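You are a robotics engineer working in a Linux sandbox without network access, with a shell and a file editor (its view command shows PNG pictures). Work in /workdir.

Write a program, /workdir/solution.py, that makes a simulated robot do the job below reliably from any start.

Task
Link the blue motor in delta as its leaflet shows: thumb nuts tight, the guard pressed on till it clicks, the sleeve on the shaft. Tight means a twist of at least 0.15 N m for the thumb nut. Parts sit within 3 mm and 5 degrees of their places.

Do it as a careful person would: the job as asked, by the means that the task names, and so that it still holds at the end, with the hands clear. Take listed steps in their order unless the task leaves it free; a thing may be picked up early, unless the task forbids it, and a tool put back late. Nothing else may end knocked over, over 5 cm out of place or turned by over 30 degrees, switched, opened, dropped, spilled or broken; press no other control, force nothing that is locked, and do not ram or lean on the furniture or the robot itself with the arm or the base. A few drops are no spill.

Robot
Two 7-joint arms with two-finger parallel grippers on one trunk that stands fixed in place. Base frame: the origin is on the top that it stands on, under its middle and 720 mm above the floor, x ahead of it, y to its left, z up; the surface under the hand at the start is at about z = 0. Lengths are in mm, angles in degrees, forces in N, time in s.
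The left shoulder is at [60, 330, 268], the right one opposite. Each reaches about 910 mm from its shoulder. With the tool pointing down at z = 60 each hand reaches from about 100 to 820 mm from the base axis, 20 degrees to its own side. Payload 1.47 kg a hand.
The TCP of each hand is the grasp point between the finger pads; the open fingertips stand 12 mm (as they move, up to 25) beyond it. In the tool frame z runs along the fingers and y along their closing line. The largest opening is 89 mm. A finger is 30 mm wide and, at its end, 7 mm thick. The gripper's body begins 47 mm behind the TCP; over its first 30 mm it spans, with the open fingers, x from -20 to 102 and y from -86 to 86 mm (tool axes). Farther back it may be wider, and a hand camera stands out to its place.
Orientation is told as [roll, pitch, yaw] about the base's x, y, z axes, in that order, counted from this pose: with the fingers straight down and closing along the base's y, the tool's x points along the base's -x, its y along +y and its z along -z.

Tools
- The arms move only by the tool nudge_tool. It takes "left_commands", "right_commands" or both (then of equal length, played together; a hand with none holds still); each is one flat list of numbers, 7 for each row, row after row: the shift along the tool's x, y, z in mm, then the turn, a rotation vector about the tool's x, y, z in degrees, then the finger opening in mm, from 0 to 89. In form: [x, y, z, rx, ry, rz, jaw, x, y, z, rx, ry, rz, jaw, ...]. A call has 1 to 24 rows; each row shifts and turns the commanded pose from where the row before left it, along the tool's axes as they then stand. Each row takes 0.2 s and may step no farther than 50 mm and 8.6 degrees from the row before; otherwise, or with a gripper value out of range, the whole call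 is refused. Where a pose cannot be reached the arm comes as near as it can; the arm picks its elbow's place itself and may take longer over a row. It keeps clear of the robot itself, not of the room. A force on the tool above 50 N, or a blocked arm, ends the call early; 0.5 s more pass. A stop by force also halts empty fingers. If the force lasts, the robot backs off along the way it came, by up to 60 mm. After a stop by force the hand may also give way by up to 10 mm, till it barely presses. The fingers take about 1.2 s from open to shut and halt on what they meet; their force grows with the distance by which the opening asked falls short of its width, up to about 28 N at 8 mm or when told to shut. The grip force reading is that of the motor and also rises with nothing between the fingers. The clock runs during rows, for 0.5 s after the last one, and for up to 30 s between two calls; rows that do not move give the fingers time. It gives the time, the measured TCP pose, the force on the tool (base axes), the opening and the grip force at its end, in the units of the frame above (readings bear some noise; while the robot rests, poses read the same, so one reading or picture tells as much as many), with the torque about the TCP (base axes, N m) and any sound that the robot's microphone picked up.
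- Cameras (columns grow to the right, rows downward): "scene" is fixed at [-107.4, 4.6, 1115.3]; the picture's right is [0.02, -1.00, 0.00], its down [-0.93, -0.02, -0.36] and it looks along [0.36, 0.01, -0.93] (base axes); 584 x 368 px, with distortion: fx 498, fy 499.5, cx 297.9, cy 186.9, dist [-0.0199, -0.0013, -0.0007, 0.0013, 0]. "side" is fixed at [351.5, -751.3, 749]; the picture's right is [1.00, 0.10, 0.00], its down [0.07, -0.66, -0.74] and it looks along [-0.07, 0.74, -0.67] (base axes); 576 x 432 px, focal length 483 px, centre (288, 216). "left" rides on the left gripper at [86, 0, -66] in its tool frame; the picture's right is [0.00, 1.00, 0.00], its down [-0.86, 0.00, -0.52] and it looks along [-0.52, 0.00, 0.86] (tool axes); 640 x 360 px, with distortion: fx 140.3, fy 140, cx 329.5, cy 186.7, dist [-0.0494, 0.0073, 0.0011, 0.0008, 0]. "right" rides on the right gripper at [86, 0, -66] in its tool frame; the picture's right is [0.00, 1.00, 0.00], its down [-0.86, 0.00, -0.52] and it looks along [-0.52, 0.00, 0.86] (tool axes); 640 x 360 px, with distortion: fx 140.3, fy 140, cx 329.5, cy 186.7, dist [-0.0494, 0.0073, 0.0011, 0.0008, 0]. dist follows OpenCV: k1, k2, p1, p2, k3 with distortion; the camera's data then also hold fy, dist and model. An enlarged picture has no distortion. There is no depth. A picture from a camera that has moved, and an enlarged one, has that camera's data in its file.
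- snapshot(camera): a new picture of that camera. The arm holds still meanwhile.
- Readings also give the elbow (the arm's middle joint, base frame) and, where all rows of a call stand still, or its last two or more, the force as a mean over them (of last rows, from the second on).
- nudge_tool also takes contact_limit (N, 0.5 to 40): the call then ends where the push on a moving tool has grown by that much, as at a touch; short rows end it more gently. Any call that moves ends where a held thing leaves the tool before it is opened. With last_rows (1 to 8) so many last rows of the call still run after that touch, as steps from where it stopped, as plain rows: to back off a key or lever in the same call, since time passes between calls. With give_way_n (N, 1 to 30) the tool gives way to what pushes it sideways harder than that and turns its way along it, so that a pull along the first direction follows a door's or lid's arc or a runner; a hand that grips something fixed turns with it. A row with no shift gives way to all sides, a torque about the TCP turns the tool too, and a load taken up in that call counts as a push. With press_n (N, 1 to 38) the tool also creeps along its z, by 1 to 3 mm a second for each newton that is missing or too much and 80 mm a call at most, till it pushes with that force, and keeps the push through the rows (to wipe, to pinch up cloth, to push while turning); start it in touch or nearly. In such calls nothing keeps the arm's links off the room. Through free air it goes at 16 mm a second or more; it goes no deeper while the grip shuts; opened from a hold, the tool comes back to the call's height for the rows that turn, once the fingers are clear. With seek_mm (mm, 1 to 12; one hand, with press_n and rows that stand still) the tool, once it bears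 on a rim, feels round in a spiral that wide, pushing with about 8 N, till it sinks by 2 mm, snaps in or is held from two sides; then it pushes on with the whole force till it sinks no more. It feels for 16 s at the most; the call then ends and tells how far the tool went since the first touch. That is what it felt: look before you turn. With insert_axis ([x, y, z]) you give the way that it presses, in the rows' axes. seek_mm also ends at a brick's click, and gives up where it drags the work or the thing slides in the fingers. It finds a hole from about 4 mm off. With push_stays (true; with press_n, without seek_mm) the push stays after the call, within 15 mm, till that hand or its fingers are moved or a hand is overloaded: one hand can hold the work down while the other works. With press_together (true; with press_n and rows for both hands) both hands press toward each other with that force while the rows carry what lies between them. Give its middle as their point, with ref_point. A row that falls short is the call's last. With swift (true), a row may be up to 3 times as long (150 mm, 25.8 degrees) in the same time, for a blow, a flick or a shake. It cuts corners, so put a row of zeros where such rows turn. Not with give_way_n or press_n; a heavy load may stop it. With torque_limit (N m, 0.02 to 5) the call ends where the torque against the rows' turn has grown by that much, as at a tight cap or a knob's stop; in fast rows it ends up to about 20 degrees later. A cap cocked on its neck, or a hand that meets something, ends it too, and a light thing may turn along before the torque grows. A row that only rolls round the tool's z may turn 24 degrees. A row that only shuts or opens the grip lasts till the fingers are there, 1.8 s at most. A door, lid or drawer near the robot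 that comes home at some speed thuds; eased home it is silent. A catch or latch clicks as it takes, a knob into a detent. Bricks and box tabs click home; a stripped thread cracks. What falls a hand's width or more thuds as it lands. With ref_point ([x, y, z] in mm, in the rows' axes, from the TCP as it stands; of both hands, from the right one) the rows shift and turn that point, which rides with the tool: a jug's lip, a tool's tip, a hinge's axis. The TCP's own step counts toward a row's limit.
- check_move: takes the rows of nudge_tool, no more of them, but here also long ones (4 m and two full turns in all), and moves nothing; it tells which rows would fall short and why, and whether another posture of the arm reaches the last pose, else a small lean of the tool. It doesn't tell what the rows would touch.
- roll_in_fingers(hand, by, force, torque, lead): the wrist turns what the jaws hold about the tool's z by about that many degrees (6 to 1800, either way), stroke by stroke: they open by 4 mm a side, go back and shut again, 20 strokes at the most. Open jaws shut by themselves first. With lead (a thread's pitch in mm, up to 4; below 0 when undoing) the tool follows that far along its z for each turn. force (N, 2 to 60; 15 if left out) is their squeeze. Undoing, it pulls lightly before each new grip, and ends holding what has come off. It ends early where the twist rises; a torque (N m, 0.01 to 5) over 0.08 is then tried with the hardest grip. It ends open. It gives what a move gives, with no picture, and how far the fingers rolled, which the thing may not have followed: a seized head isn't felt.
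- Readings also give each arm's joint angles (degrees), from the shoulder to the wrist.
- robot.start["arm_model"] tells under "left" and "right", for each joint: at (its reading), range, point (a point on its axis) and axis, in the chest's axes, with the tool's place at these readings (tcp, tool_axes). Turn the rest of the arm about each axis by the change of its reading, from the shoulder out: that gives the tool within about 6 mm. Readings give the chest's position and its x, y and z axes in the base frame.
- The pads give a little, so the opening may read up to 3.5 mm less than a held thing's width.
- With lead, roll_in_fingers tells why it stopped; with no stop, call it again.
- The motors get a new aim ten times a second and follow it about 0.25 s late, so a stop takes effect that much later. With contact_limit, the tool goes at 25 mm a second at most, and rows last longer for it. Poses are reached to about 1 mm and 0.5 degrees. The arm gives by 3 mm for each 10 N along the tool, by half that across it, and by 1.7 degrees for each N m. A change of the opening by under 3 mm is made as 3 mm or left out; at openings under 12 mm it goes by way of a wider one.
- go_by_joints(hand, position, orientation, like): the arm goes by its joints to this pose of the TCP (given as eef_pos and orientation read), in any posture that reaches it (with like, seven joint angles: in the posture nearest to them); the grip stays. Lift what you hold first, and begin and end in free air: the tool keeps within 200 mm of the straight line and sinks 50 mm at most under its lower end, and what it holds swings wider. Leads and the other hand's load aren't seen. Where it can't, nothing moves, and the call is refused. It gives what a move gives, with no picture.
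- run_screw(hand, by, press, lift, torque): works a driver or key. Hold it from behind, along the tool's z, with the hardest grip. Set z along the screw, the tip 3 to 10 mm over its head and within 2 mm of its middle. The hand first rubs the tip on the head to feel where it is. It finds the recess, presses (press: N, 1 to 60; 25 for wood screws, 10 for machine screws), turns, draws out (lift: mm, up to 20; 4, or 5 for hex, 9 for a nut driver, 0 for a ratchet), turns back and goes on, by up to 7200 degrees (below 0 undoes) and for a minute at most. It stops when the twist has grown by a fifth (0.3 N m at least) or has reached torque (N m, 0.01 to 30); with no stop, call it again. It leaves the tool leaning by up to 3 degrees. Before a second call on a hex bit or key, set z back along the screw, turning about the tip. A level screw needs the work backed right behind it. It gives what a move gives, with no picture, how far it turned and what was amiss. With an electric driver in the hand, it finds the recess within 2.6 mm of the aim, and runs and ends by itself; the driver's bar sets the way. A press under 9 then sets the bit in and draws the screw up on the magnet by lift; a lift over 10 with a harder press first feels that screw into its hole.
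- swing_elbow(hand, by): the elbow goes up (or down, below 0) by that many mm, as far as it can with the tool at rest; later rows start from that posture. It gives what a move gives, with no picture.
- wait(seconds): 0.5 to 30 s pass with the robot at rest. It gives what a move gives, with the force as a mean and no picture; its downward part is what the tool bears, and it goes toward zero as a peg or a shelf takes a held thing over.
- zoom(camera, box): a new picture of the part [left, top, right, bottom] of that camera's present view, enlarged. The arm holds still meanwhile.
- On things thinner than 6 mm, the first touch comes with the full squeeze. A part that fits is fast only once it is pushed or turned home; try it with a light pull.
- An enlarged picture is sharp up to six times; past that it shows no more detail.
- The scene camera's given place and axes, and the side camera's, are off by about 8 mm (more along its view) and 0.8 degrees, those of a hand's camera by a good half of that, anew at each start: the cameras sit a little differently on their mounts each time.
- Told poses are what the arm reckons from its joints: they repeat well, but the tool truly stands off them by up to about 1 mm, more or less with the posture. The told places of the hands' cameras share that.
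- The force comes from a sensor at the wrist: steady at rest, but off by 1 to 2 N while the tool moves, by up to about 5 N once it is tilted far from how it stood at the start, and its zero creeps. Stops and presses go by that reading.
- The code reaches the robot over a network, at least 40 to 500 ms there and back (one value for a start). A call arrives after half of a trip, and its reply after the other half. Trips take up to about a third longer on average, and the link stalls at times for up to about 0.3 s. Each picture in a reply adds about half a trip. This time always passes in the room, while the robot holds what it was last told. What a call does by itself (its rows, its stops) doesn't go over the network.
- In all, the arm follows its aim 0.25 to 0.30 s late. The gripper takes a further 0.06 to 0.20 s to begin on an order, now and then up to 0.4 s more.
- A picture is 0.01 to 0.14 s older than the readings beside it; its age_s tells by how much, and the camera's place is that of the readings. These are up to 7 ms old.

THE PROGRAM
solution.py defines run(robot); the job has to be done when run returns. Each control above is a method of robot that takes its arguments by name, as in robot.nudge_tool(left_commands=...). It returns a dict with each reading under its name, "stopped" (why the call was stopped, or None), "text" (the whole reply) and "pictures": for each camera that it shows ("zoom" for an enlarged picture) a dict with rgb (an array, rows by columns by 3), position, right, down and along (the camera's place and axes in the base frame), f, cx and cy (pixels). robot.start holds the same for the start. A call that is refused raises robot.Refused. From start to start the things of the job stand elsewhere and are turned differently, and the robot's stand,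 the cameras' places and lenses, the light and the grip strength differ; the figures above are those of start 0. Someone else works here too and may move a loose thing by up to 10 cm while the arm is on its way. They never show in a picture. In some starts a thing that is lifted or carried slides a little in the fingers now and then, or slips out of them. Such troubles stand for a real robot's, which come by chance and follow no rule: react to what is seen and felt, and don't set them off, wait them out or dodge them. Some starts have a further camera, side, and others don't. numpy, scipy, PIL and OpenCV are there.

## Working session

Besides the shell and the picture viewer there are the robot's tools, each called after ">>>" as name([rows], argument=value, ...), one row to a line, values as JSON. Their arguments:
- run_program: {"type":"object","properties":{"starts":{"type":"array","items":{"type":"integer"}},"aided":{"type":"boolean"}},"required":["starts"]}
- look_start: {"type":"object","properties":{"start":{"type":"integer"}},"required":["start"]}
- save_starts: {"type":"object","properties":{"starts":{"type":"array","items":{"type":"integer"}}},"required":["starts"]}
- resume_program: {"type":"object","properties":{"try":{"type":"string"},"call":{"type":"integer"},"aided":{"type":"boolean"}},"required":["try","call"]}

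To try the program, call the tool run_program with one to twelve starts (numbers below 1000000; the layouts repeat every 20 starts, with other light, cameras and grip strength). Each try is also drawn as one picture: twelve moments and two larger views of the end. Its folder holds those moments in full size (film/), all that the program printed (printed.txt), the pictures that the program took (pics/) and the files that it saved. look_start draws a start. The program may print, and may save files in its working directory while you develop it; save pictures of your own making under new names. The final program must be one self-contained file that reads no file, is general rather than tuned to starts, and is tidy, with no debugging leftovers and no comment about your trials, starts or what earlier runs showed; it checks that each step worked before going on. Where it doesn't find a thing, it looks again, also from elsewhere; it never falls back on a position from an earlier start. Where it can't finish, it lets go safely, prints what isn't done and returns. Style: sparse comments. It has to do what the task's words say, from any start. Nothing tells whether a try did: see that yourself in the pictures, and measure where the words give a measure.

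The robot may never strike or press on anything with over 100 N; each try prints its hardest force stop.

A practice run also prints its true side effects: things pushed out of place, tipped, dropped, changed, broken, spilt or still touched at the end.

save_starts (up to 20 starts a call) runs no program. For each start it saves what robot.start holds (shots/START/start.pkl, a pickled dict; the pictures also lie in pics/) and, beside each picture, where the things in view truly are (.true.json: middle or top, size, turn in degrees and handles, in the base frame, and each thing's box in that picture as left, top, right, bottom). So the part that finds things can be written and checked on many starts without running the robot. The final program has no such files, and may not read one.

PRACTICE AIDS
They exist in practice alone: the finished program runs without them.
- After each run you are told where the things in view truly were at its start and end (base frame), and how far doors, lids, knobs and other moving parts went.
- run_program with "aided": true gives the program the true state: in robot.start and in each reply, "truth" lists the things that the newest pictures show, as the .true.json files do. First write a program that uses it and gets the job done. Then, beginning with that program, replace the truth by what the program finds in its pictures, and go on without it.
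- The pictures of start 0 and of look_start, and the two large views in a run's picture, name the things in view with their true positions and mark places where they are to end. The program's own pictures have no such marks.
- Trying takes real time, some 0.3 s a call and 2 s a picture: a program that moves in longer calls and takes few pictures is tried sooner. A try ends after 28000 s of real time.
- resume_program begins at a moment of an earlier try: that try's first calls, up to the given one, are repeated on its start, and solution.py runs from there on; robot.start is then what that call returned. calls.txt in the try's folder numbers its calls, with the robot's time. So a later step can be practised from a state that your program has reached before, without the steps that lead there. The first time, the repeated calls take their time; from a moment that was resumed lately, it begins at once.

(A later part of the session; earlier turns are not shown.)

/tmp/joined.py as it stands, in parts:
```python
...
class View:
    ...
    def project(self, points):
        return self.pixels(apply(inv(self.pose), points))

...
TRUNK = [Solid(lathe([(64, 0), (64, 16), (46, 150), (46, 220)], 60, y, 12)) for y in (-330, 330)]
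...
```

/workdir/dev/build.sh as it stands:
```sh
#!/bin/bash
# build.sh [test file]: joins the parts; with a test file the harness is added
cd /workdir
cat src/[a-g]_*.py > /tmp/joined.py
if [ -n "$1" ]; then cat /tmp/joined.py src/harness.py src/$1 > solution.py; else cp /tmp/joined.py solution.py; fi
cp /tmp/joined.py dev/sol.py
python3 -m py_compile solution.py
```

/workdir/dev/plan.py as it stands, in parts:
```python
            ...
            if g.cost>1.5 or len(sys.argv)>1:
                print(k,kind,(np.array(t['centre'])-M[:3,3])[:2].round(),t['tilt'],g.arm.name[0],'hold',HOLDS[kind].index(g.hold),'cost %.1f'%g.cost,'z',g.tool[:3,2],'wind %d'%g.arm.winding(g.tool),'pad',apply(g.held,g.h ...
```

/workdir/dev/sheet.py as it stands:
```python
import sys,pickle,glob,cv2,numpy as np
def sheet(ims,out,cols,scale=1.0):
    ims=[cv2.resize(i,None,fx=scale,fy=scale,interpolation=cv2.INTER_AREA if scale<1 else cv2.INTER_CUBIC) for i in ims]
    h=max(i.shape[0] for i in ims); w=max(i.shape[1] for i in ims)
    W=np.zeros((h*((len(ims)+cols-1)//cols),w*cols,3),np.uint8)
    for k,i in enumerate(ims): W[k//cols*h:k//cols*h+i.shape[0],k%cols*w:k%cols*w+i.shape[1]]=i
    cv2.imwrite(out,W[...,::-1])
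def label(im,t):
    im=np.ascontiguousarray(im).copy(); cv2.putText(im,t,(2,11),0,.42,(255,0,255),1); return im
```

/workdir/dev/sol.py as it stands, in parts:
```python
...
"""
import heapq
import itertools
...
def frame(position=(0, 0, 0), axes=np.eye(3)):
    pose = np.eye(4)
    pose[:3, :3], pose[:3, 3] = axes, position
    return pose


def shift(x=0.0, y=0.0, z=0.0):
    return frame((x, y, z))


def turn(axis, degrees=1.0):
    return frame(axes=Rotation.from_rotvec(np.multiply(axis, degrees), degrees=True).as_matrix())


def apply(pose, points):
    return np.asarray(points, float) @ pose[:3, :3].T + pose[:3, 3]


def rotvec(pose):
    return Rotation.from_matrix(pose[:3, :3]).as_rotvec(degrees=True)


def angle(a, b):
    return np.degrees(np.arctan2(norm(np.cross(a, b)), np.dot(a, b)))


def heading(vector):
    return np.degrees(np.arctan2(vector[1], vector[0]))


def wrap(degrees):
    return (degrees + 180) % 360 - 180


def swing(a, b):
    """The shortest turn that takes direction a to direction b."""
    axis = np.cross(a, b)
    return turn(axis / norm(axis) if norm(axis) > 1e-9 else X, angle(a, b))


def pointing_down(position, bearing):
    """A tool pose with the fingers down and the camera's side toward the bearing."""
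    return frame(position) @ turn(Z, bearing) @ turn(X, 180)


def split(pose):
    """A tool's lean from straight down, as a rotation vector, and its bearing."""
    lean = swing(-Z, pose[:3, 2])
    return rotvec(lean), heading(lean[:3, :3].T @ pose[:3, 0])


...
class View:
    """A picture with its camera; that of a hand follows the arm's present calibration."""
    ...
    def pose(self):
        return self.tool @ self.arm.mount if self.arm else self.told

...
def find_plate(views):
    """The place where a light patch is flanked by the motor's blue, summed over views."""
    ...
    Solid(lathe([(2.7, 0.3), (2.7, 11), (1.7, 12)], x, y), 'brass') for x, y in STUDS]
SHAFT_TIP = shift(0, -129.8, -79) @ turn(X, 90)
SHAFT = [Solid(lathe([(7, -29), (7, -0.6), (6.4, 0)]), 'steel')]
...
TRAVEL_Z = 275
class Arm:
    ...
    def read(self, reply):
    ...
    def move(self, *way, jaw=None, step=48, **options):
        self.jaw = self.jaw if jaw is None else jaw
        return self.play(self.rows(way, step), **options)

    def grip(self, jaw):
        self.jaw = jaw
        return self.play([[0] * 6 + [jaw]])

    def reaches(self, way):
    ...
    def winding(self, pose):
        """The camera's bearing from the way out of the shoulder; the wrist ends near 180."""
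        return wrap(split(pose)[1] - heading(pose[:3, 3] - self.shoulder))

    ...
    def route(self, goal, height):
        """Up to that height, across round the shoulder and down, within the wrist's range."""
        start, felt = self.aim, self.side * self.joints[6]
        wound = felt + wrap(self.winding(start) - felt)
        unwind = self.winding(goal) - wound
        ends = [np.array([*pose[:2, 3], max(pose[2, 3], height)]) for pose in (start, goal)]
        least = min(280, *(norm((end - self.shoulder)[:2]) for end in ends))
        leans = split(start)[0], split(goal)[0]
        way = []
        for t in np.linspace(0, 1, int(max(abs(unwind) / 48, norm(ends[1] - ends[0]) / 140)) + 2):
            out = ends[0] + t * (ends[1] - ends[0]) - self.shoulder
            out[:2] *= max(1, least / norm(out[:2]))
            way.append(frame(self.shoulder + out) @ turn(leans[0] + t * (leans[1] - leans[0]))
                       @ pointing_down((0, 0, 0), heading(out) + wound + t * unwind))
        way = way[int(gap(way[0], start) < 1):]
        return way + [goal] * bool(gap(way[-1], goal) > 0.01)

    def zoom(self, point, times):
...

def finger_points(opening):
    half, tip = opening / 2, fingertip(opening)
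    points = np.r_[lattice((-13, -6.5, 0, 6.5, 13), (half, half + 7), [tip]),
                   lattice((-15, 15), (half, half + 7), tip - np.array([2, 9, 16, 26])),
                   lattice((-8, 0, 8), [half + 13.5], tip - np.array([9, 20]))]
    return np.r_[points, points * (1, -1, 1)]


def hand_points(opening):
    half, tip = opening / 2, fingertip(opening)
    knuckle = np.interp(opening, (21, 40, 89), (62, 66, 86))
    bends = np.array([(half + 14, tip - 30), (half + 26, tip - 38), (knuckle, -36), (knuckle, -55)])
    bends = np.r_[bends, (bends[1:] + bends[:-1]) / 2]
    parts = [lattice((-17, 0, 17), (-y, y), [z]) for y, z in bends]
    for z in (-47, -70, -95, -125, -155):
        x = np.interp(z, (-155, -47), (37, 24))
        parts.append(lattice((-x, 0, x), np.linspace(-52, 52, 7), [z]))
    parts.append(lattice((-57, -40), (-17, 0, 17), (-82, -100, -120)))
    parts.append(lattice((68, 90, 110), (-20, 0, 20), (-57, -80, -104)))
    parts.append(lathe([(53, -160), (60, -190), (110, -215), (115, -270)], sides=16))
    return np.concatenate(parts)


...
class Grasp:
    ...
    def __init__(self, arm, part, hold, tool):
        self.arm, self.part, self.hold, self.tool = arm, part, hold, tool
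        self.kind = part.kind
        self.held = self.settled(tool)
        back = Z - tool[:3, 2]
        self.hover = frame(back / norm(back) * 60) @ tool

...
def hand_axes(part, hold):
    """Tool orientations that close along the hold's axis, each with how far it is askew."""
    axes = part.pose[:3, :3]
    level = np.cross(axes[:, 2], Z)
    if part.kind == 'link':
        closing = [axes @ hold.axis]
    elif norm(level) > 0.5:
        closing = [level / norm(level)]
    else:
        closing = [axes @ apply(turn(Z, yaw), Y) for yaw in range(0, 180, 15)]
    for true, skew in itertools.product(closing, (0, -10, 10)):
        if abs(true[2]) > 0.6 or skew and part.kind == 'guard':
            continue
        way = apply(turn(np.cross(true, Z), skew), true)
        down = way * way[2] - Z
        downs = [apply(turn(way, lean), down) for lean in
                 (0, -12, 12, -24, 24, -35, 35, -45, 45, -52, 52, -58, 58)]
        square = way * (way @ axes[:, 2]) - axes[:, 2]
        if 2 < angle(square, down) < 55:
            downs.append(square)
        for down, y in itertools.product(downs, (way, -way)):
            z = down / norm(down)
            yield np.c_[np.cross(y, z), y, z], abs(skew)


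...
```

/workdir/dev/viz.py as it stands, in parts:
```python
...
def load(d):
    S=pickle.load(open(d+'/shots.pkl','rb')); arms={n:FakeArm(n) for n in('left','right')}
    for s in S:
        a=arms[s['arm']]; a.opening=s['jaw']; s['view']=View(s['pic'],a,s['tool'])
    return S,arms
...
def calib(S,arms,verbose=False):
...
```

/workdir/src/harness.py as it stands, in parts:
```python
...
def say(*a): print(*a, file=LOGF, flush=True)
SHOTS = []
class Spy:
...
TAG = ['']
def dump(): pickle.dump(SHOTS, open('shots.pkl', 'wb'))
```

```bash
cd /workdir && python3 - <<'E'
s=open('src/a_geom.py').read()
s=s.replace('''    return frame(axes=Rotation.from_rotvec(np.multiply(axis, degrees), degrees=True).as_matrix())''','''    return frame(axes=cv2.Rodrigues(np.multiply(axis, np.radians(degrees)))[0])''')
s=s.replace('''def angle(a, b):
    return np.degrees(np.arctan2(norm(np.cross(a, b)), np.dot(a, b)))
''','''def unit(vector):
    return vector / norm(vector)


def angle(a, b):
    return np.degrees(np.arccos(np.clip(unit(a) @ unit(b), -1, 1)))
''')
open('src/a_geom.py','w').write(s)
s=open('src/d_arm.py').read()
s=s.replace('''        return wrap(split(pose)[1] - heading(pose[:3, 3] - self.shoulder))''','''        return wrap(bearing(pose) - heading(pose[:3, 3] - self.shoulder))''')
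s=s.replace("leans = split(start)[0], split(goal)[0]","leans = [rotvec(swing(-Z, pose[:3, 2])) for pose in (start, goal)]")
open('src/d_arm.py','w').write(s)
s=open('src/a_geom.py').read()
a=s.index('def split(pose)'); b=s.index('def gap')
s=s[:a]+'''def bearing(tool):
    """Where the camera's side of a tool would face with its lean taken out."""
    return heading((tool[0, 0] + tool[1, 1] * -1, tool[1, 0] + tool[0, 1]))


'''+s[b:]
s=s.replace("tool[0, 0] + tool[1, 1] * -1","tool[0, 0] - tool[1, 1]")
s=s.replace('''def pointing_down(position, bearing):
    """A tool pose with the fingers down and the camera's side toward the bearing."""
    return frame(position) @ turn(Z, bearing) @ turn(X, 180)''','''def pointing_down(position, toward):
    """A tool pose with the fingers down and the camera's side toward that heading."""
    return frame(position) @ turn(Z, toward) @ turn(X, 180)''')
open('src/a_geom.py','w').write(s)
s=open('src/c_fit.py').read()
s=s.replace("SHAFT_TIP = shift(0, -129.8, -79) @ turn(X, 90)","SHAFT_TIP = shift(0, -129.8, -79) @ turn(X, 90) @ turn(Z, 90)")
open('src/c_fit.py','w').write(s)
s=open('src/e_room.py').read()
s=s.replace('''def hand_points(opening):''','''@functools.lru_cache
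def hand_points(opening):''').replace('''def finger_points(opening):''','''@functools.lru_cache
def finger_points(opening):''')
s=s.replace('''        back = Z - tool[:3, 2]
        self.hover = frame(back / norm(back) * 60) @ tool''','''        self.hover = frame(60 * unit(Z - tool[:3, 2])) @ tool''')
s=s.replace("closing = [level / norm(level)]","closing = [unit(level)]")
s=s.replace('''        way = apply(turn(np.cross(true, Z), skew), true)
        down = way * way[2] - Z
        downs = [apply(turn(way, lean), down) for lean in
                 (0, -12, 12, -24, 24, -35, 35, -45, 45, -52, 52, -58, 58)]
        square = way * (way @ axes[:, 2]) - axes[:, 2]
        if 2 < angle(square, down) < 55:
            downs.append(square)
        for down, y in itertools.product(downs, (way, -way)):
            z = down / norm(down)
            yield np.c_[np.cross(y, z), y, z], abs(skew)
''','''        y = apply(turn(unit(np.cross(true, Z)), skew), true)
        z = unit(y * y[2] - Z)
        upright = np.c_[np.cross(y, z), y, z]
        leans = [0, -12, 12, -24, 24, -35, 35, -45, 45, -52, 52, -58, 58]
        square = heading(-axes[:, 2] @ upright[:, ::-2])
        for lean in leans + [square] * bool(2 < abs(square) < 55):
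            for half_turn in (1, -1):
                yield upright @ turn(Y, lean)[:3, :3] * (half_turn, half_turn, 1), abs(skew)
''')
open('src/e_room.py','w').write(s)
s=open('src/a_geom.py').read()
s=s.replace('import heapq','import functools\nimport heapq')
open('src/a_geom.py','w').write(s)
E
dev/build.sh t_collect.py; cd dev && python3 - <<'E'
from sol import *
rng=np.random.default_rng(0)
for k in range(4):
    lean=turn([*rng.uniform(-40,40,2),0]); b=rng.uniform(-180,180); print(round(b,2),round(bearing(lean@pointing_down((0,0,0),b)),2))
E
sed -i 's/round(c,1) for/round(float(c),1) for/g' plan.py; time python3 plan.py
```

```text
-165.25 -165.25
148.59 148.59
15.7 15.7
-179.01 -179.01
0 link [-117.  -78.] 0 l hold 1 cost 4.0 z [ 0.2   0.06 -0.98] wind -99 pad [ 4.  21.5] seat [] rel [1.0, 1.4] 4.4s
0 sleeve [ -57. -272.] 90 l hold 0 cost 2.0 z [ 0.    0.21 -0.98] wind -24 pad [-0.  21.5] seat [0.6] rel [1.0] 0.4s
1 link [-111.  -10.] 0 r hold 0 cost 3.0 z [ 0.48 -0.32 -0.82] wind 83 pad [ 8.  22.5] seat [0.6] rel [1.1] 4.2s
1 sleeve [ -57. -272.] 90 l hold 0 cost 2.4 z [ 0.01  0.21 -0.98] wind -24 pad [-0.  21.5] seat [0.6] rel [1.0] 0.4s
2 link [-118.   -4.] 0 l hold 0 cost 2.0 z [ 0.  0. -1.] wind -87 pad [-0.  19.5] seat [0.2] rel [1.0] 2.6s
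2 link [ 20. 318.] 0 l hold 0 cost 4.0 z [-0.02 -0.17 -0.98] wind 2 pad [-0. 24.] seat [0.2] rel [1.0] 3.0s
2 sleeve [ -57. -272.] 90 r hold 0 cost 2.3 z [ 0.01  0.21 -0.98] wind -97 pad [-0.  21.5] seat [0.8] rel [1.0] 0.3s
2 nut [ 228. -249.] 90 r hold 0 cost 5.2 z [ 0.13  0.17 -0.98] wind -131 pad [ 4. 19.] seat [] rel [3.0] 1.2s
2 nut [ 228. -249.] 90 r hold 0 cost 2.2 z [ 0.47  0.63 -0.62] wind 49 pad [-8. 19.] seat [0.7] rel [3.1] 1.0s
3 link [-116.  121.] 0 r hold 0 cost 3.5 z [-0.06 -0.57 -0.82] wind 14 pad [ 8.  22.5] seat [0.6] rel [1.1] 3.9s
3 link [-107.   30.] 0 l hold 1 cost 4.3 z [ 0.2   0.06 -0.98] wind -105 pad [ 4.  21.5] seat [] rel [1.0, 1.4] 4.1s
3 sleeve [ -57. -273.] 90 l hold 0 cost 2.4 z [ 0.01  0.21 -0.98] wind -24 pad [-0.  21.5] seat [0.6] rel [1.0] 0.3s
3 nut [   1. -437.] 90 r hold 0 cost 3.1 z [-0.3  -0.73 -0.62] wind -96 pad [-8. 19.] seat [0.7] rel [3.1] 1.8s
3 nut [   1. -437.] 90 r hold 0 cost 2.0 z [ 0.3   0.73 -0.62] wind 89 pad [-8. 19.] seat [0.7] rel [3.1] 1.4s
4 link [144.0, -39.0, 15.0] 0 NONE 4.4
4 link [-130.   79.] 28 r hold 0 cost 5.3 z [ 0.24  0.13 -0.96] wind -12 pad [-0.  19.5] seat [] rel [1.3] 4.6s
4 sleeve [ -57. -273.] 90 l hold 0 cost 2.2 z [ 0.01  0.21 -0.98] wind -14 pad [-0.  21.5] seat [0.6] rel [1.0] 0.2s
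4 nut [-104.   18.] 0 r hold 0 cost 2.6 z [ 0.16 -0.22 -0.96] wind 89 pad [-0.  17.5] seat [0.3] rel [1.0] 29.5s
5 link [ 35. 172.] 0 r hold 0 cost 2.9 z [-0.07 -0.19 -0.98] wind 5 pad [ 4.  22.5] seat [0.3] rel [1.0] 3.5s
5 sleeve [ -57. -273.] 90 l hold 0 cost 3.1 z [ 0.01  0.21 -0.98] wind -13 pad [-0.  21.5] seat [0.6] rel [1.0] 0.3s
6 link [-120.  109.] 0 r hold 1 cost 4.0 z [ 0.  0. -1.] wind 80 pad [ 0.  21.5] seat [] rel [1.0, 1.4] 4.1s
6 link [-50. 366.] 16 r hold 0 cost 2.2 z [ 0.  0. -1.] wind 37 pad [ 0.  22.5] seat [0.3] rel [1.1] 1.3s
6 sleeve [ -57. -273.] 90 l hold 0 cost 3.0 z [ 0.    0.21 -0.98] wind -12 pad [-0.  21.5] seat [0.6] rel [1.0] 0.3s
7 link [-131.   32.] 16 r hold 0 cost 1.7 z [ 0.  0. -1.] wind 73 pad [-0.  22.5] seat [0.4] rel [1.1] 1.5s
7 link [-133.  113.] 90 r hold 1 cost 5.6 z [ 0.  0. -1.] wind 99 pad [-12.  20.] seat [] rel [2.0, 4.0] 2.1s
7 link [-133.  113.] 90 r hold 2 cost 7.6 z [ 0.  0. -1.] wind 100 pad [-4.  14.3] seat [] rel [4.0] 2.1s
7 sleeve [ -57. -273.] 90 l hold 0 cost 1.7 z [ 0.01  0.21 -0.98] wind -24 pad [ 0.  21.5] seat [0.6] rel [1.0] 0.2s
8 link [-36. 219.] 0 r hold 0 cost 1.8 z [ 0.  0. -1.] wind 22 pad [-0.  19.5] seat [0.2] rel [1.0] 1.6s
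8 sleeve [ -57. -273.] 90 l hold 0 cost 2.2 z [ 0.01  0.21 -0.98] wind -14 pad [-0.  21.5] seat [0.6] rel [1.0] 0.2s
8 nut [  35. -409.] 90 r hold 0 cost 4.1 z [-0.78  0.12 -0.62] wind -172 pad [-8. 19.] seat [0.7] rel [3.1] 1.2s
8 nut [  35. -409.] 90 r hold 0 cost 4.9 z [-0.21  0.03 -0.98] wind 8 pad [ 4. 19.] seat [] rel [3.0] 1.2s
8 nut [ -12. -405.] 90 r hold 0 cost 3.3 z [-0.79  0.03 -0.62] wind -163 pad [-8. 19.] seat [0.7] rel [3.1] 1.2s
8 nut [ -12. -405.] 90 r hold 0 cost 5.2 z [-0.41  0.01 -0.91] wind 17 pad [ 4.  20.5] seat [] rel [3.0] 1.1s
9 link [129.0, 23.0, 15.0] 0 NONE 4.0
9 sleeve [ -57. -273.] 90 l hold 0 cost 3.1 z [ 0.01  0.21 -0.98] wind -13 pad [-0.  21.5] seat [0.6] rel [1.0] 0.3s
9 nut [419.0, 54.0, 10.0] 90 NONE 1.5
9 nut [419.0, 54.0, 10.0] 90 NONE 1.5
10 link [-111.  101.] 0 r hold 1 cost 3.9 z [ 0.2  -0.05 -0.98] wind 86 pad [ 4.  21.5] seat [] rel [1.0, 1.4] 3.8s
10 sleeve [ -57. -273.] 90 l hold 0 cost 2.2 z [ 0.01  0.21 -0.98] wind -14 pad [-0.  21.5] seat [0.6] rel [1.0] 0.3s
10 nut [97. 33.] 0 l hold 0 cost 1.8 z [-0.21  0.   -0.98] wind 44 pad [-0.  17.5] seat [0.3] rel [1.0] 19.4s
10 nut [ 155. -400.] 90 r hold 0 cost 4.6 z [ 0.  0. -1.] wind 54 pad [ 0. 19.] seat [] rel [3.0] 1.4s
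10 nut [ 155. -400.] 90 r hold 0 cost 1.9 z [ 0.56  0.56 -0.62] wind 56 pad [-8. 19.] seat [0.7] rel [3.1] 1.1s
11 link [-134.  113.] 20 r hold 0 cost 2.1 z [ 0.3  -0.23 -0.92] wind 39 pad [ 4. 21.] seat [0.1] rel [1.0] 2.9s
11 link [-47. 160.] 0 r hold 0 cost 1.9 z [ 0.09 -0.19 -0.98] wind 49 pad [ 4.  22.5] seat [0.3] rel [1.0] 2.2s
11 sleeve [ -57. -273.] 90 l hold 0 cost 2.6 z [ 0.01  0.21 -0.98] wind -18 pad [-0.  21.5] seat [0.6] rel [1.0] 0.3s
12 link [-117.  -36.] 0 l hold 1 cost 4.0 z [ 0.2   0.05 -0.98] wind -102 pad [ 4.  21.5] seat [] rel [1.0, 1.4] 4.2s
12 link [-97. 154.] 0 r hold 0 cost 2.1 z [ 0.21  0.03 -0.98] wind -61 pad [-4.  22.5] seat [0.3] rel [1.0] 2.5s
12 sleeve [ -57. -273.] 90 l hold 0 cost 2.4 z [ 0.01  0.21 -0.98] wind -23 pad [-0.  21.5] seat [0.6] rel [1.0] 0.3s
13 link [-113.  105.] 0 r hold 1 cost 4.4 z [ 0.21  0.01 -0.98] wind 102 pad [ 4.  21.5] seat [] rel [1.0, 1.4] 3.1s
13 link [-69. 297.] 0 r hold 0 cost 2.6 z [-0.05  0.2  -0.98] wind 23 pad [-4.  22.5] seat [0.3] rel [1.0] 1.6s
13 sleeve [ -57. -273.] 90 l hold 0 cost 1.7 z [ 0.01  0.21 -0.98] wind -17 pad [-0.  21.5] seat [0.6] rel [1.0] 0.2s
13 nut [-153. -179.] 90 l hold 0 cost 4.9 z [-0.02  0.21 -0.98] wind 0 pad [ 4. 19.] seat [] rel [3.0] 2.0s
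13 nut [-153. -179.] 90 l hold 0 cost 4.7 z [ 0.  0. -1.] wind 0 pad [ 0. 19.] seat [] rel [3.0] 2.0s
14 link [  8. 147.] 0 r hold 1 cost 5.5 z [ 0.15 -0.38 -0.91] wind 68 pad [ 8. 23.] seat [] rel [1.0, 1.4] 4.4s
14 sleeve [ -57. -272.] 90 r hold 0 cost 1.7 z [ 0.01  0.21 -0.98] wind -63 pad [-0.  21.5] seat [0.6] rel [1.0] 0.2s
14 nut [-98. -83.] 0 l hold 0 cost 1.7 z [ 0.15  0.15 -0.98] wind -62 pad [ 0.  17.5] seat [0.6] rel [1.0] 12.3s
14 nut [511.0, -152.0, 10.0] 90 NONE 1.2
14 nut [511.0, -152.0, 10.0] 90 NONE 1.2
15 link [-120.    8.] 0 l hold 0 cost 1.9 z [ 0.  0. -1.] wind -109 pad [ 0.  19.5] seat [0.2] rel [1.0] 2.5s
15 link [-147.  118.] 90 r hold 1 cost 7.1 z [ 0.  0. -1.] wind -55 pad [ 4. 20.] seat [] rel [4.0] 3.0s
15 link [-147.  118.] 90 r hold 1 cost 5.3 z [ 0.  0. -1.] wind 124 pad [-4. 20.] seat [] rel [2.2, 4.0] 3.0s
15 sleeve [ -57. -272.] 90 l hold 0 cost 2.4 z [ 0.01  0.21 -0.98] wind -25 pad [-0.  21.5] seat [0.6] rel [1.0] 0.4s
15 nut [518.0, -206.0, 10.0] 90 NONE 1.2
15 nut [518.0, -206.0, 10.0] 90 NONE 1.2
15 nut [-171.  -66.] 180 r hold 0 cost 8.5 z [ 0. -0. -1.] wind -5 pad [ 0.  20.5] seat [] rel [6.0, 6.0] 21.5s
16 link [144.0, 81.0, 15.0] 0 NONE 4.1
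16 sleeve [ -57. -273.] 90 l hold 0 cost 2.2 z [ 0.01  0.21 -0.98] wind -15 pad [ 0.  21.5] seat [0.6] rel [1.0] 0.3s
16 nut [ 166. -368.] 90 r hold 0 cost 4.7 z [ 0.  0. -1.] wind 84 pad [ 0. 19.] seat [] rel [3.0] 1.8s
16 nut [ 166. -368.] 90 r hold 0 cost 2.1 z [ 0.12  0.78 -0.62] wind 87 pad [-8. 19.] seat [0.7] rel [3.1] 1.6s
16 nut [356.0, 65.0, 21.0] 0 NONE 31.7
17 link [113.0, -12.0, 10.0] 16 NONE 4.3
17 sleeve [ -57. -273.] 90 l hold 0 cost 3.8 z [ 0.  0. -1.] wind -14 pad [-0.  21.5] seat [] rel [1.0] 0.3s
18 sleeve [ -57. -273.] 90 l hold 0 cost 2.4 z [ 0.02  0.21 -0.98] wind -26 pad [ 0.  21.5] seat [0.6] rel [1.0] 0.4s
18 nut [  63. -428.] 180 r hold 0 cost 8.6 z [-0. -0. -1.] wind -1 pad [-0.  20.5] seat [] rel [6.0, 6.0] 13.3s
19 sleeve [ -57. -273.] 90 l hold 0 cost 2.6 z [ 0.01  0.21 -0.98] wind -18 pad [-0.  21.5] seat [0.6] rel [1.0] 0.3s
real	8m30.835s
user	11m32.503s
sys	0m1.089s
```

```bash
cd /workdir && python3 - <<'E'
import pickle,numpy as np
np.set_printoptions(precision=2,suppress=True,linewidth=200)
s=pickle.load(open('shots/0/start.pkl','rb'))
m=s['arm_model']['left']
print(type(m), m if not isinstance(m,dict) else list(m))
for k,v in m.items():
    if isinstance(v,list) and isinstance(v[0],dict):
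        for j in v: print(j)
    else: print(k,v)
E
ls runs/010_start0 runs/011_start0 runs/011_start0/pics runs/010_start0/pics; tail -40 runs/011_start0/solution.py
```

```text
<class 'dict'> ['at', 'range', 'point', 'axis', 'slides', 'tcp', 'tool_axes']
at [67.45, -38.31, -26.41, 117.58, -16.15, 97.41, -135.96]
range [[-175.0, 175.0], [-116.0, 118.0], [-175.0, 175.0], [-3.0, 181.0], [-175.0, 175.0], [-95.0, 178.0], [-175.0, 175.0]]
point [[60.0, 330.0, 0.0], [60.0, 330.0, 0.0], [-9.6, 497.8, 229.9], [26.1, 472.6, 259.1], [278.4, 258.8, 377.0], [278.4, 258.8, 377.0], [333.0, 206.0, 280.0]]
axis [[0.0, 0.0, -1.0], [0.9236, 0.3834, 0.0], [0.2377, -0.5726, -0.7847], [0.6933, 0.6658, -0.2758], [-0.7131, 0.6892, -0.1288], [0.695, 0.7191, 0.0001], [0.0, -0.0002, 1.0]]
slides [False, False, False, False, False, False, False]
tcp [333.0, 206.0, 130.2]
tool_axes [[-1.0, -0.0003, 0.0], [-0.0003, 1.0, 0.0002], [0.0, 0.0002, -1.0]]
runs/010_start0:
calls.txt
film
film.png
log.pkl
log.txt
pics
printed.txt
solution.py

runs/010_start0/pics:
000_left.json
000_left.png
000_right.json
000_right.png
000_scene.json
000_scene.png
000_side.json
000_side.png
022_zoom.json
022_zoom.png
050_side.json
050_side.png
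051_zoom.json
051_zoom.png

runs/011_start0:
calls.txt
film
film.png
log.pkl
log.txt
pics
printed.txt
solution.py

runs/011_start0/pics:
124_zoom.json
124_zoom.png
                p = p + (q-p)/(n-i); R = R @ Rot.from_rotvec(rv/n).as_matrix()
        return out
    def go(s, h, way, jaw=None, step=45, turn=8, **k):
        if jaw is not None: s.jaw[h]=jaw
        rows = s.rows(h, way, s.jaw[h], step, turn)
        for i in range(0, len(rows), 24):
            s.last = s.r.nudge_tool(**{h+'_commands': [float(v) for r in rows[i:i+24] for v in r]}, **k)
            if s.last['stopped']: break
        s.cmd[h]=(np.array(way[-1][0],float),way[-1][1])
        if s.last['stopped'] or 'press_n' in k or np.linalg.norm(s.cmd[h][0]-s.pose(h)[0])>3: s.sync(h)
        return s.last
    def grip(s,h,j): return s.go(h,[s.cmd[h]],j)
    def show(s,h,t=''):
        l=s.last; known=('left_','right_','chest','time_s','truth','pictures','text','left joints','right joints')
        say(t,l['time_s'],l[h+'_eef_pos'],l[h+'_orientation'],'F',l[h+'_force'],'T',l[h+'_ft_torque'],l[h+'_opening'],l[h+'_grasp_force'],{k:(v[:70] if isinstance(v,str) else v) for k,v in l.items() if not k.startswith(known+('stopped in',)) and v is not None})
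    def zoom(b, cam, P, z=4, tag=''):
        if cam in ('left','right'):
            p, R = b.pose(cam); c = dict(f=140.3,cx=329.5,cy=186.7,fy=140.,dist=[-0.0494, 0.0073, 0.0011, 0.0008, 0]); H,W=360,640
            c.update(position=p+R@CAM, right=R@[0,1,0], down=R@[-.8559,0,-.517], along=R@[-.517,0,.8559])
        else:
            if cam not in b.cams: b.cams[cam]=b.r.snapshot(camera=cam)['pictures'][cam]
            c=b.cams[cam]; H, W = c['rgb'].shape[:2]
        u, v = project(c, P)[0]; w, hh = W/z/2, H/z/2
        u = np.clip(u, w, W-w); v = np.clip(v, hh, H-hh)
        r = b.r.zoom(camera=cam, box=[int(round(t)) for t in (u-w, v-hh, u+w, v+hh)])
        b.log.append((cam,r['pictures']['zoom'],{k:v for k,v in b.last.items() if k not in('pictures',)},tag,r.get('truth')))
        pickle.dump(b.log,open('log.pkl','wb'))
    def tz(b,h,q,z=4,tag=''):
        p,R=b.pose(h); b.zoom(h,p+R@q,z,tag)
def run(robot):
    b = Bot(robot); h='right'
    def call(rows,tag,**k):
        b.last=robot.nudge_tool(right_commands=[float(v) for r in rows for v in r],**k); b.show(h,tag)
    call([[0,0,0,0,0,0,27]]+[[0,0,-.5,0,0,-22.5,27]]*8,'back')
    call([[0,0,0,0,0,0,0]],'grip')
    for k in range(40):
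        t=abs(b.last[h+'_ft_torque'][2])
        call([[0,0,0,0,0,8 if t<.06 else 3,0]],'step')
        if t>1.2 or b.last.get('heard'): break
    b.tz(h,(0,0,35),4)
```

```bash
cd /workdir && cat > src/t_geo.py <<'E'
def run(robot):
    robot=Spy(robot)
    arms=[Arm(robot,n) for n in ('left','right')]
    C=find_plate([View(p) for p in robot.start['pictures'].values()]); say('coarse',C)
    def go(a,goal,h=TRAVEL_Z):
        way=a.route(goal,h)
        if not a.reaches(way): say('NOT REACHED',goal[:3,3]); return False
        return a.move(*way)
    def park(a): return go(a,pointing_down((150,600*a.side,290),a.side*20))
    for a in arms: a.move(frame((*a.aim[:2,3],290),a.aim[:3,:3]))
    park(arms[1])
    for a in arms:
        az=heading(C-a.shoulder)
        for psi,pitch,roll,d in ((110,0,0,120),(50,25,0,90),(0,-20,0,85),(-50,0,20,85),(-110,0,0,70))[::1 if a.side>0 else -1]:
            goal=pointing_down(C,az-psi)@turn(Y,pitch)@turn(X,roll)@shift(-25,0,-d)
            if go(a,goal,0):
                TAG[0]='cal'; a.zoom(C,2.3)
        TAG[0]='mast'
        s=a.side
        if go(a,pointing_down((230,s*30,290),0)@turn(Y,0)): a.zoom((30,0,120),1.6)
        if go(a,pointing_down((150,s*110,250),s*30)): a.zoom((30,0,120),1.6)
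        if s<0:
            if go(a,pointing_down((130,-130,130),-20)): a.zoom((30,0,120),1.3)
        if a.side>0: park(a)
    L,R=arms
    TAG[0]='hand'
    go(R,pointing_down((300,-200,300),-90)@turn(Y,-55))
    L.grip(25)
    for b in (0,-90,-135):
        go(L,pointing_down((300,100,215),b),215)
        R.zoom((300,100,330),1.5); SHOTS[-1].update(other=L.pose,joints=L.joints)
        R.zoom((300,100,250),3); SHOTS[-1].update(other=L.pose,joints=L.joints)
    dump()
E
dev/build.sh t_geo.py; python3 -c "
import sys; sys.path.insert(0,'dev')
from sol import *
print((pointing_down((300,-200,300),-90)@turn(Y,-55)).round(2))"
```

```text
[[  -0.     -1.     -0.    300.  ]
 [  -0.57   -0.      0.82 -200.  ]
 [  -0.82    0.     -0.57  300.  ]
 [   0.      0.      0.      1.  ]]
```

>>> run_program(starts=[9], aided=true)

```text
start 9: the program ran to its end; ended at 102 s after 68 calls; force stops 0; side effects: none; picture: runs/014_start9/film.png
truly, at the start (base frame, mm): blue strap link middle [218.0, 287.0, 15.0], turned -1.0 degrees; blue strap link middle [129.0, 23.0, 15.0], turned -13.0 degrees; blue strap link middle [196.0, 235.0, 15.0], turned -90.0 degrees; shaft sleeve middle [196.0, -313.0, 21.0], turned 88.0 degrees; thumb nut middle [144.0, -146.0, 21.0], turned 173.0 degrees; thumb nut middle [237.0, -400.0, 21.0], turned -89.0 degrees; thumb nut middle [147.0, -201.0, 21.0], turned -43.0 degrees; thumb nut middle [419.0, 54.0, 10.0], turned -95.0 degrees; thumb nut middle [218.0, -200.0, 21.0], turned 144.0 degrees; thumb nut middle [270.0, -232.0, 21.0], turned -153.0 degrees; clear guard middle [323.0, 214.0, 39.0], turned 5.0 degrees; blue motor middle [253.0, -48.0, 89.0], turned -90.0 degrees; motor leaflet middle [528.0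, -50.0, 133.0], turned -90.0 degrees; motor kit board middle [258.0, -50.0, 7.0], turned -90.0 degrees
truly, at the end (base frame, mm): blue strap link middle [218.0, 287.0, 15.0], turned -1.0 degrees; blue strap link middle [129.0, 23.0, 15.0], turned -13.0 degrees; blue strap link middle [196.0, 235.0, 15.0], turned -90.0 degrees; shaft sleeve middle [196.0, -313.0, 21.0], turned 88.0 degrees; thumb nut middle [144.0, -146.0, 21.0], turned 173.0 degrees; thumb nut middle [237.0, -400.0, 21.0], turned -89.0 degrees; thumb nut middle [147.0, -201.0, 21.0], turned -43.0 degrees; thumb nut middle [419.0, 54.0, 10.0], turned -95.0 degrees; thumb nut middle [218.0, -200.0, 21.0], turned 144.0 degrees; thumb nut middle [270.0, -232.0, 21.0], turned -153.0 degrees; clear guard middle [323.0, 214.0, 39.0], turned 5.0 degrees; blue motor middle [253.0, -48.0, 89.0], turned -90.0 degrees; motor kit board middle [258.0, -50.0, 7.0], turned -90.0 degrees; motor leaflet middle [528.0, -50.0, 133.0], turned -90.0 degrees
```

```bash
cd /workdir && cut -c1-150 runs/014_start9/log.txt | head -50; cat > /tmp/x.py <<'E'
exec(open('/workdir/dev/viz.py').read())
S,arms=load('/workdir/runs/014_start9'); pl=calib(S,arms,True)
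ims=[]
for s in S:
    if s['tag']=='cal': continue
    v=s['view']; im=(255*(s['pic']['rgb']/255.)**.6).astype(np.uint8)
    if s['tag']=='mast':
        for so in TRUNK[2:]:
            h=cv2.convexHull(v.project(so.points).astype(np.int32)); cv2.polylines(im,[h],True,(0,255,0),1)
    else:
        for q in v.project(apply(s['other'],np.r_[hand_points(25),finger_points(25)])): cv2.circle(im,tuple(q.astype(int)),1,(0,255,0),-1)
    ims.append(label(im,str(s['n'])))
sheet(ims,'/tmp/a.png',3)
E
python3 /tmp/x.py
```

```text
coarse [252.5 -42.5 155.4]
#1 t=1.2 l n=2 [345.8, 183.7, 290.1] [0.1, -0.1, 0.0] F [0.2, -0.5, 0.1] Tz 0.0 o 88.8 q7 -137.3  
#2 t=2.5 r n=1 [365.9, -139.7, 289.5] [0.0, 0.1, 0.0] F [0.2, 0.1, 0.0] Tz 0.0 o 88.8 q7 -138.8  
#4 t=8.8 r n=24 [183.4, -578.2, 289.4] [-0.1, -0.2, 176.1] F [0.4, 0.1, 0.3] Tz 0.0 o 88.8 q7 -34.4  
#5 t=10.2 r n=2 [150.1, -600.6, 289.7] [-0.2, 0.0, 160.0] F [0.2, 0.1, 0.1] Tz 0.0 o 88.8 q7 -26.1  
#7 t=13.2 l n=6 [276.8, -39.4, 275.7] [0.1, -0.2, 7.3] F [0.2, 0.1, -0.3] Tz 0.0 o 88.8 q7 -111.3  
#10 t=17.1 l n=8 [275.9, 13.4, 226.4] [0.0, 25.1, 67.3] F [0.0, -0.6, 0.0] Tz -0.02 o 88.8 q7 -77.6  
#13 t=21.1 l n=8 [255.4, -47.3, 244.2] [-0.1, -20.2, 117.5] F [0.4, -0.2, -0.9] Tz 0.01 o 88.8 q7 0.1  
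#16 t=25.1 l n=8 [221.9, -65.6, 234.9] [-19.9, 0.1, 167.3] F [0.5, 0.3, -0.3] Tz 0.01 o 88.8 q7 63.3  
#19 t=29.1 l n=8 [235.5, -60.5, 226.2] [0.2, -0.2, -132.7] F [0.4, -0.5, 0.0] Tz 0.0 o 88.8 q7 112.8  
#22 t=33.0 l n=8 [229.5, 30.6, 289.7] [0.0, 0.0, -180.0] F [0.0, -0.5, -0.5] Tz 0.0 o 88.8 q7 64.7  
#25 t=36.4 l n=5 [150.4, 110.0, 250.1] [-0.1, 0.1, -150.1] F [0.4, -0.1, -0.3] Tz 0.0 o 88.8 q7 96.4  
#28 t=42.0 l n=17 [149.4, 600.2, 288.9] [0.2, -0.1, -159.9] F [0.2, -0.5, 0.0] Tz 0.0 o 88.8 q7 15.7  
#30 t=48.4 r n=24 [273.1, -79.2, 229.0] [0.0, 0.1, -21.4] F [0.2, 0.5, 0.2] Tz 0.01 o 88.8 q7 -106.1  
#31 t=50.4 r n=1 [275.9, -49.5, 225.6] [0.0, 0.2, -13.7] F [0.2, 0.2, -0.2] Tz 0.0 o 88.8 q7 -111.7  
#34 t=55.1 r n=8 [286.4, -57.6, 234.1] [-19.6, 0.2, -73.6] F [0.2, 0.1, 0.7] Tz 0.0 o 88.8 q7 -64.2  
#37 t=58.9 r n=8 [255.3, -37.9, 243.6] [0.0, -20.2, -123.9] F [0.7, -0.1, 0.5] Tz -0.05 o 88.8 q7 -0.3  
#40 t=63.0 r n=9 [192.3, -49.1, 226.0] [-0.2, 25.2, -173.9] F [0.1, 0.2, -0.6] Tz 0.0 o 88.8 q7 69.3  
#43 t=66.9 r n=8 [237.4, -22.1, 275.4] [0.1, 0.0, 126.2] F [0.2, 0.0, 0.2] Tz -0.01 o 88.8 q7 104.5  
#46 t=70.9 r n=8 [230.3, -30.1, 289.6] [0.1, 0.1, 180.0] F [0.1, 0.2, 0.0] Tz 0.0 o 88.8 q7 54.6  
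#49 t=74.2 r n=5 [150.0, -110.4, 249.8] [0.1, 0.0, 149.8] F [0.4, 0.5, 0.2] Tz 0.01 o 88.8 q7 81.9  
#52 t=78.0 r n=7 [129.9, -130.7, 130.2] [0.3, 0.0, 159.8] F [0.4, 0.1, 0.3] Tz 0.0 o 88.8 q7 74.5  
#55 t=83.5 r n=16 [300.2, -199.7, 299.5] [0.5, -55.2, 89.7] F [-0.6, 1.2, -1.1] Tz -0.07 o 88.8 q7 84.4  
#56 t=85.7 l n=1 [149.6, 599.9, 289.8] [-0.1, -0.1, -159.8] F [0.1, -0.2, -0.2] Tz 0.0 o 24.8 q7 15.8  
#58 t=90.5 l n=15 [299.2, 99.7, 215.0] [-0.1, -0.2, -180.0] F [0.0, 0.3, 0.0] Tz 0.0 o 24.8 q7 68.4  
#62 t=96.0 l n=12 [299.1, 99.6, 214.7] [0.2, 0.1, 89.7] F [0.3, 0.3, -0.1] Tz -0.01 o 24.8 q7 -8.6  
#66 t=100.2 l n=6 [299.5, 100.0, 214.7] [0.1, 0.2, 45.0] F [0.1, -0.2, -0.3] Tz -0.01 o 24.8 q7 -47.3  
left [-0.37  4.71  3.79] [-0.04 -0.6   0.21] [252.95 -40.33 155.98] -0.66 0.236 [0.98, 0.97, 0.9, 0.96, 0.97] [198.05 178.39 143.68]
right [3.43 2.4  0.81] [ 0.04 -0.21  0.14] [253.04 -39.79 156.03] -0.26 0.284 [0.94, 0.95, 0.85, 0.98, 0.98] [204.51 183.14 149.82]
```

View /tmp/a.png

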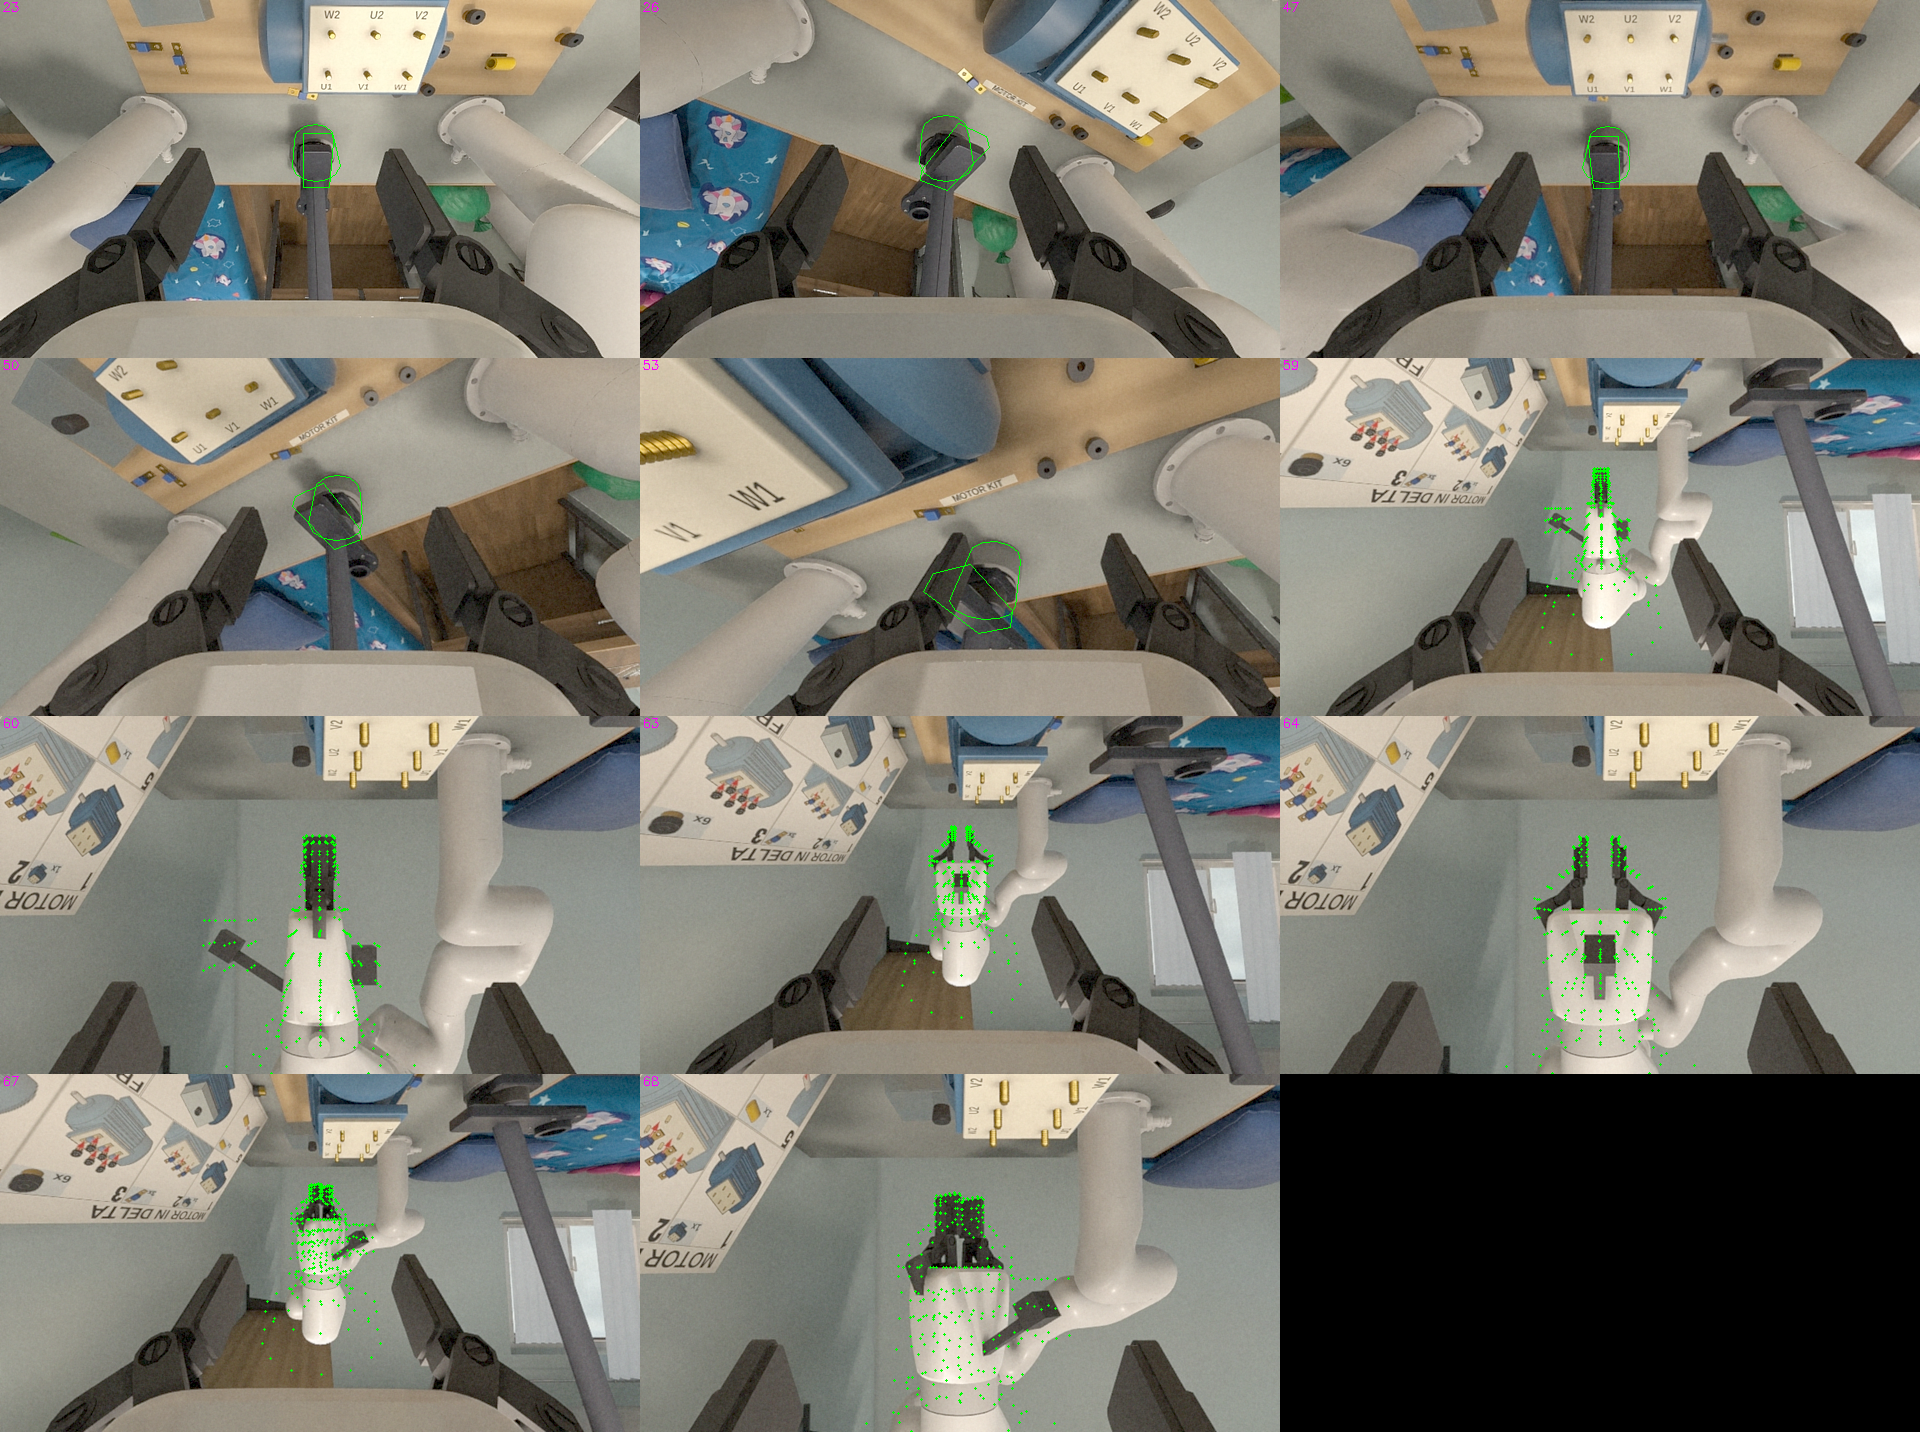

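```bash
cd /workdir && cat > /tmp/x.py <<'E'
exec(open('/workdir/dev/viz.py').read())
S,arms=load('/workdir/runs/014_start9'); pl=calib(S,arms)
D={s['n']:s for s in S}
def ortho(s,origin,u,v,ur,vr,px,grid=10,gamma=.55):
    U,V=np.meshgrid(np.arange(*ur,1/px),np.arange(*vr,1/px)[::-1])
    P=origin+U[...,None]*u+V[...,None]*v
    im=cv2.remap(s['pic']['rgb'],s['view'].project(P).astype(np.float32),None,cv2.INTER_CUBIC)
    im=(255*(im/255.)**gamma).astype(np.uint8)
    for a in range(ur[0],ur[1],grid):
        for b in range(vr[0],vr[1],grid):
            cv2.circle(im,(int((a-ur[0])*px),int((vr[1]-b)*px)),2 if a%50==0 and b%50==0 else 1,(255,0,0) if a%50==0 or b%50==0 else (0,160,0),-1)
    return im
ims=[]
T=D[60]['other']; ims.append(ortho(D[60],T[:3,3],T[:3,0],-T[:3,2],(-80,120),(-30,200),3.5))
T=D[64]['other']; ims.append(ortho(D[64],T[:3,3],T[:3,1],-T[:3,2],(-80,80),(-30,200),3.5))
T=D[64]['other']; ims.append(ortho(D[64],T[:3,3]+92*T[:3,0],T[:3,1],-T[:3,2],(-50,50),(-30,200),3.5))
sheet(ims,'/tmp/a.png',3)
ims=[ortho(D[59],np.zeros(3),X,Z,(-150,120),(-10,300),2.5)]
T=D[59]['other']; ims.append(ortho(D[59],T[:3,3],T[:3,0],-T[:3,2],(-120,120),(50,360),2.5))
for n in(23,50): ims.append(ortho(D[n],np.array([0,0,90.]),-Y,X,(-60,60),(-120,120),3.2))
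sheet(ims,'/tmp/b.png',4)
E
python3 /tmp/x.py
```

```text
(no output)
```

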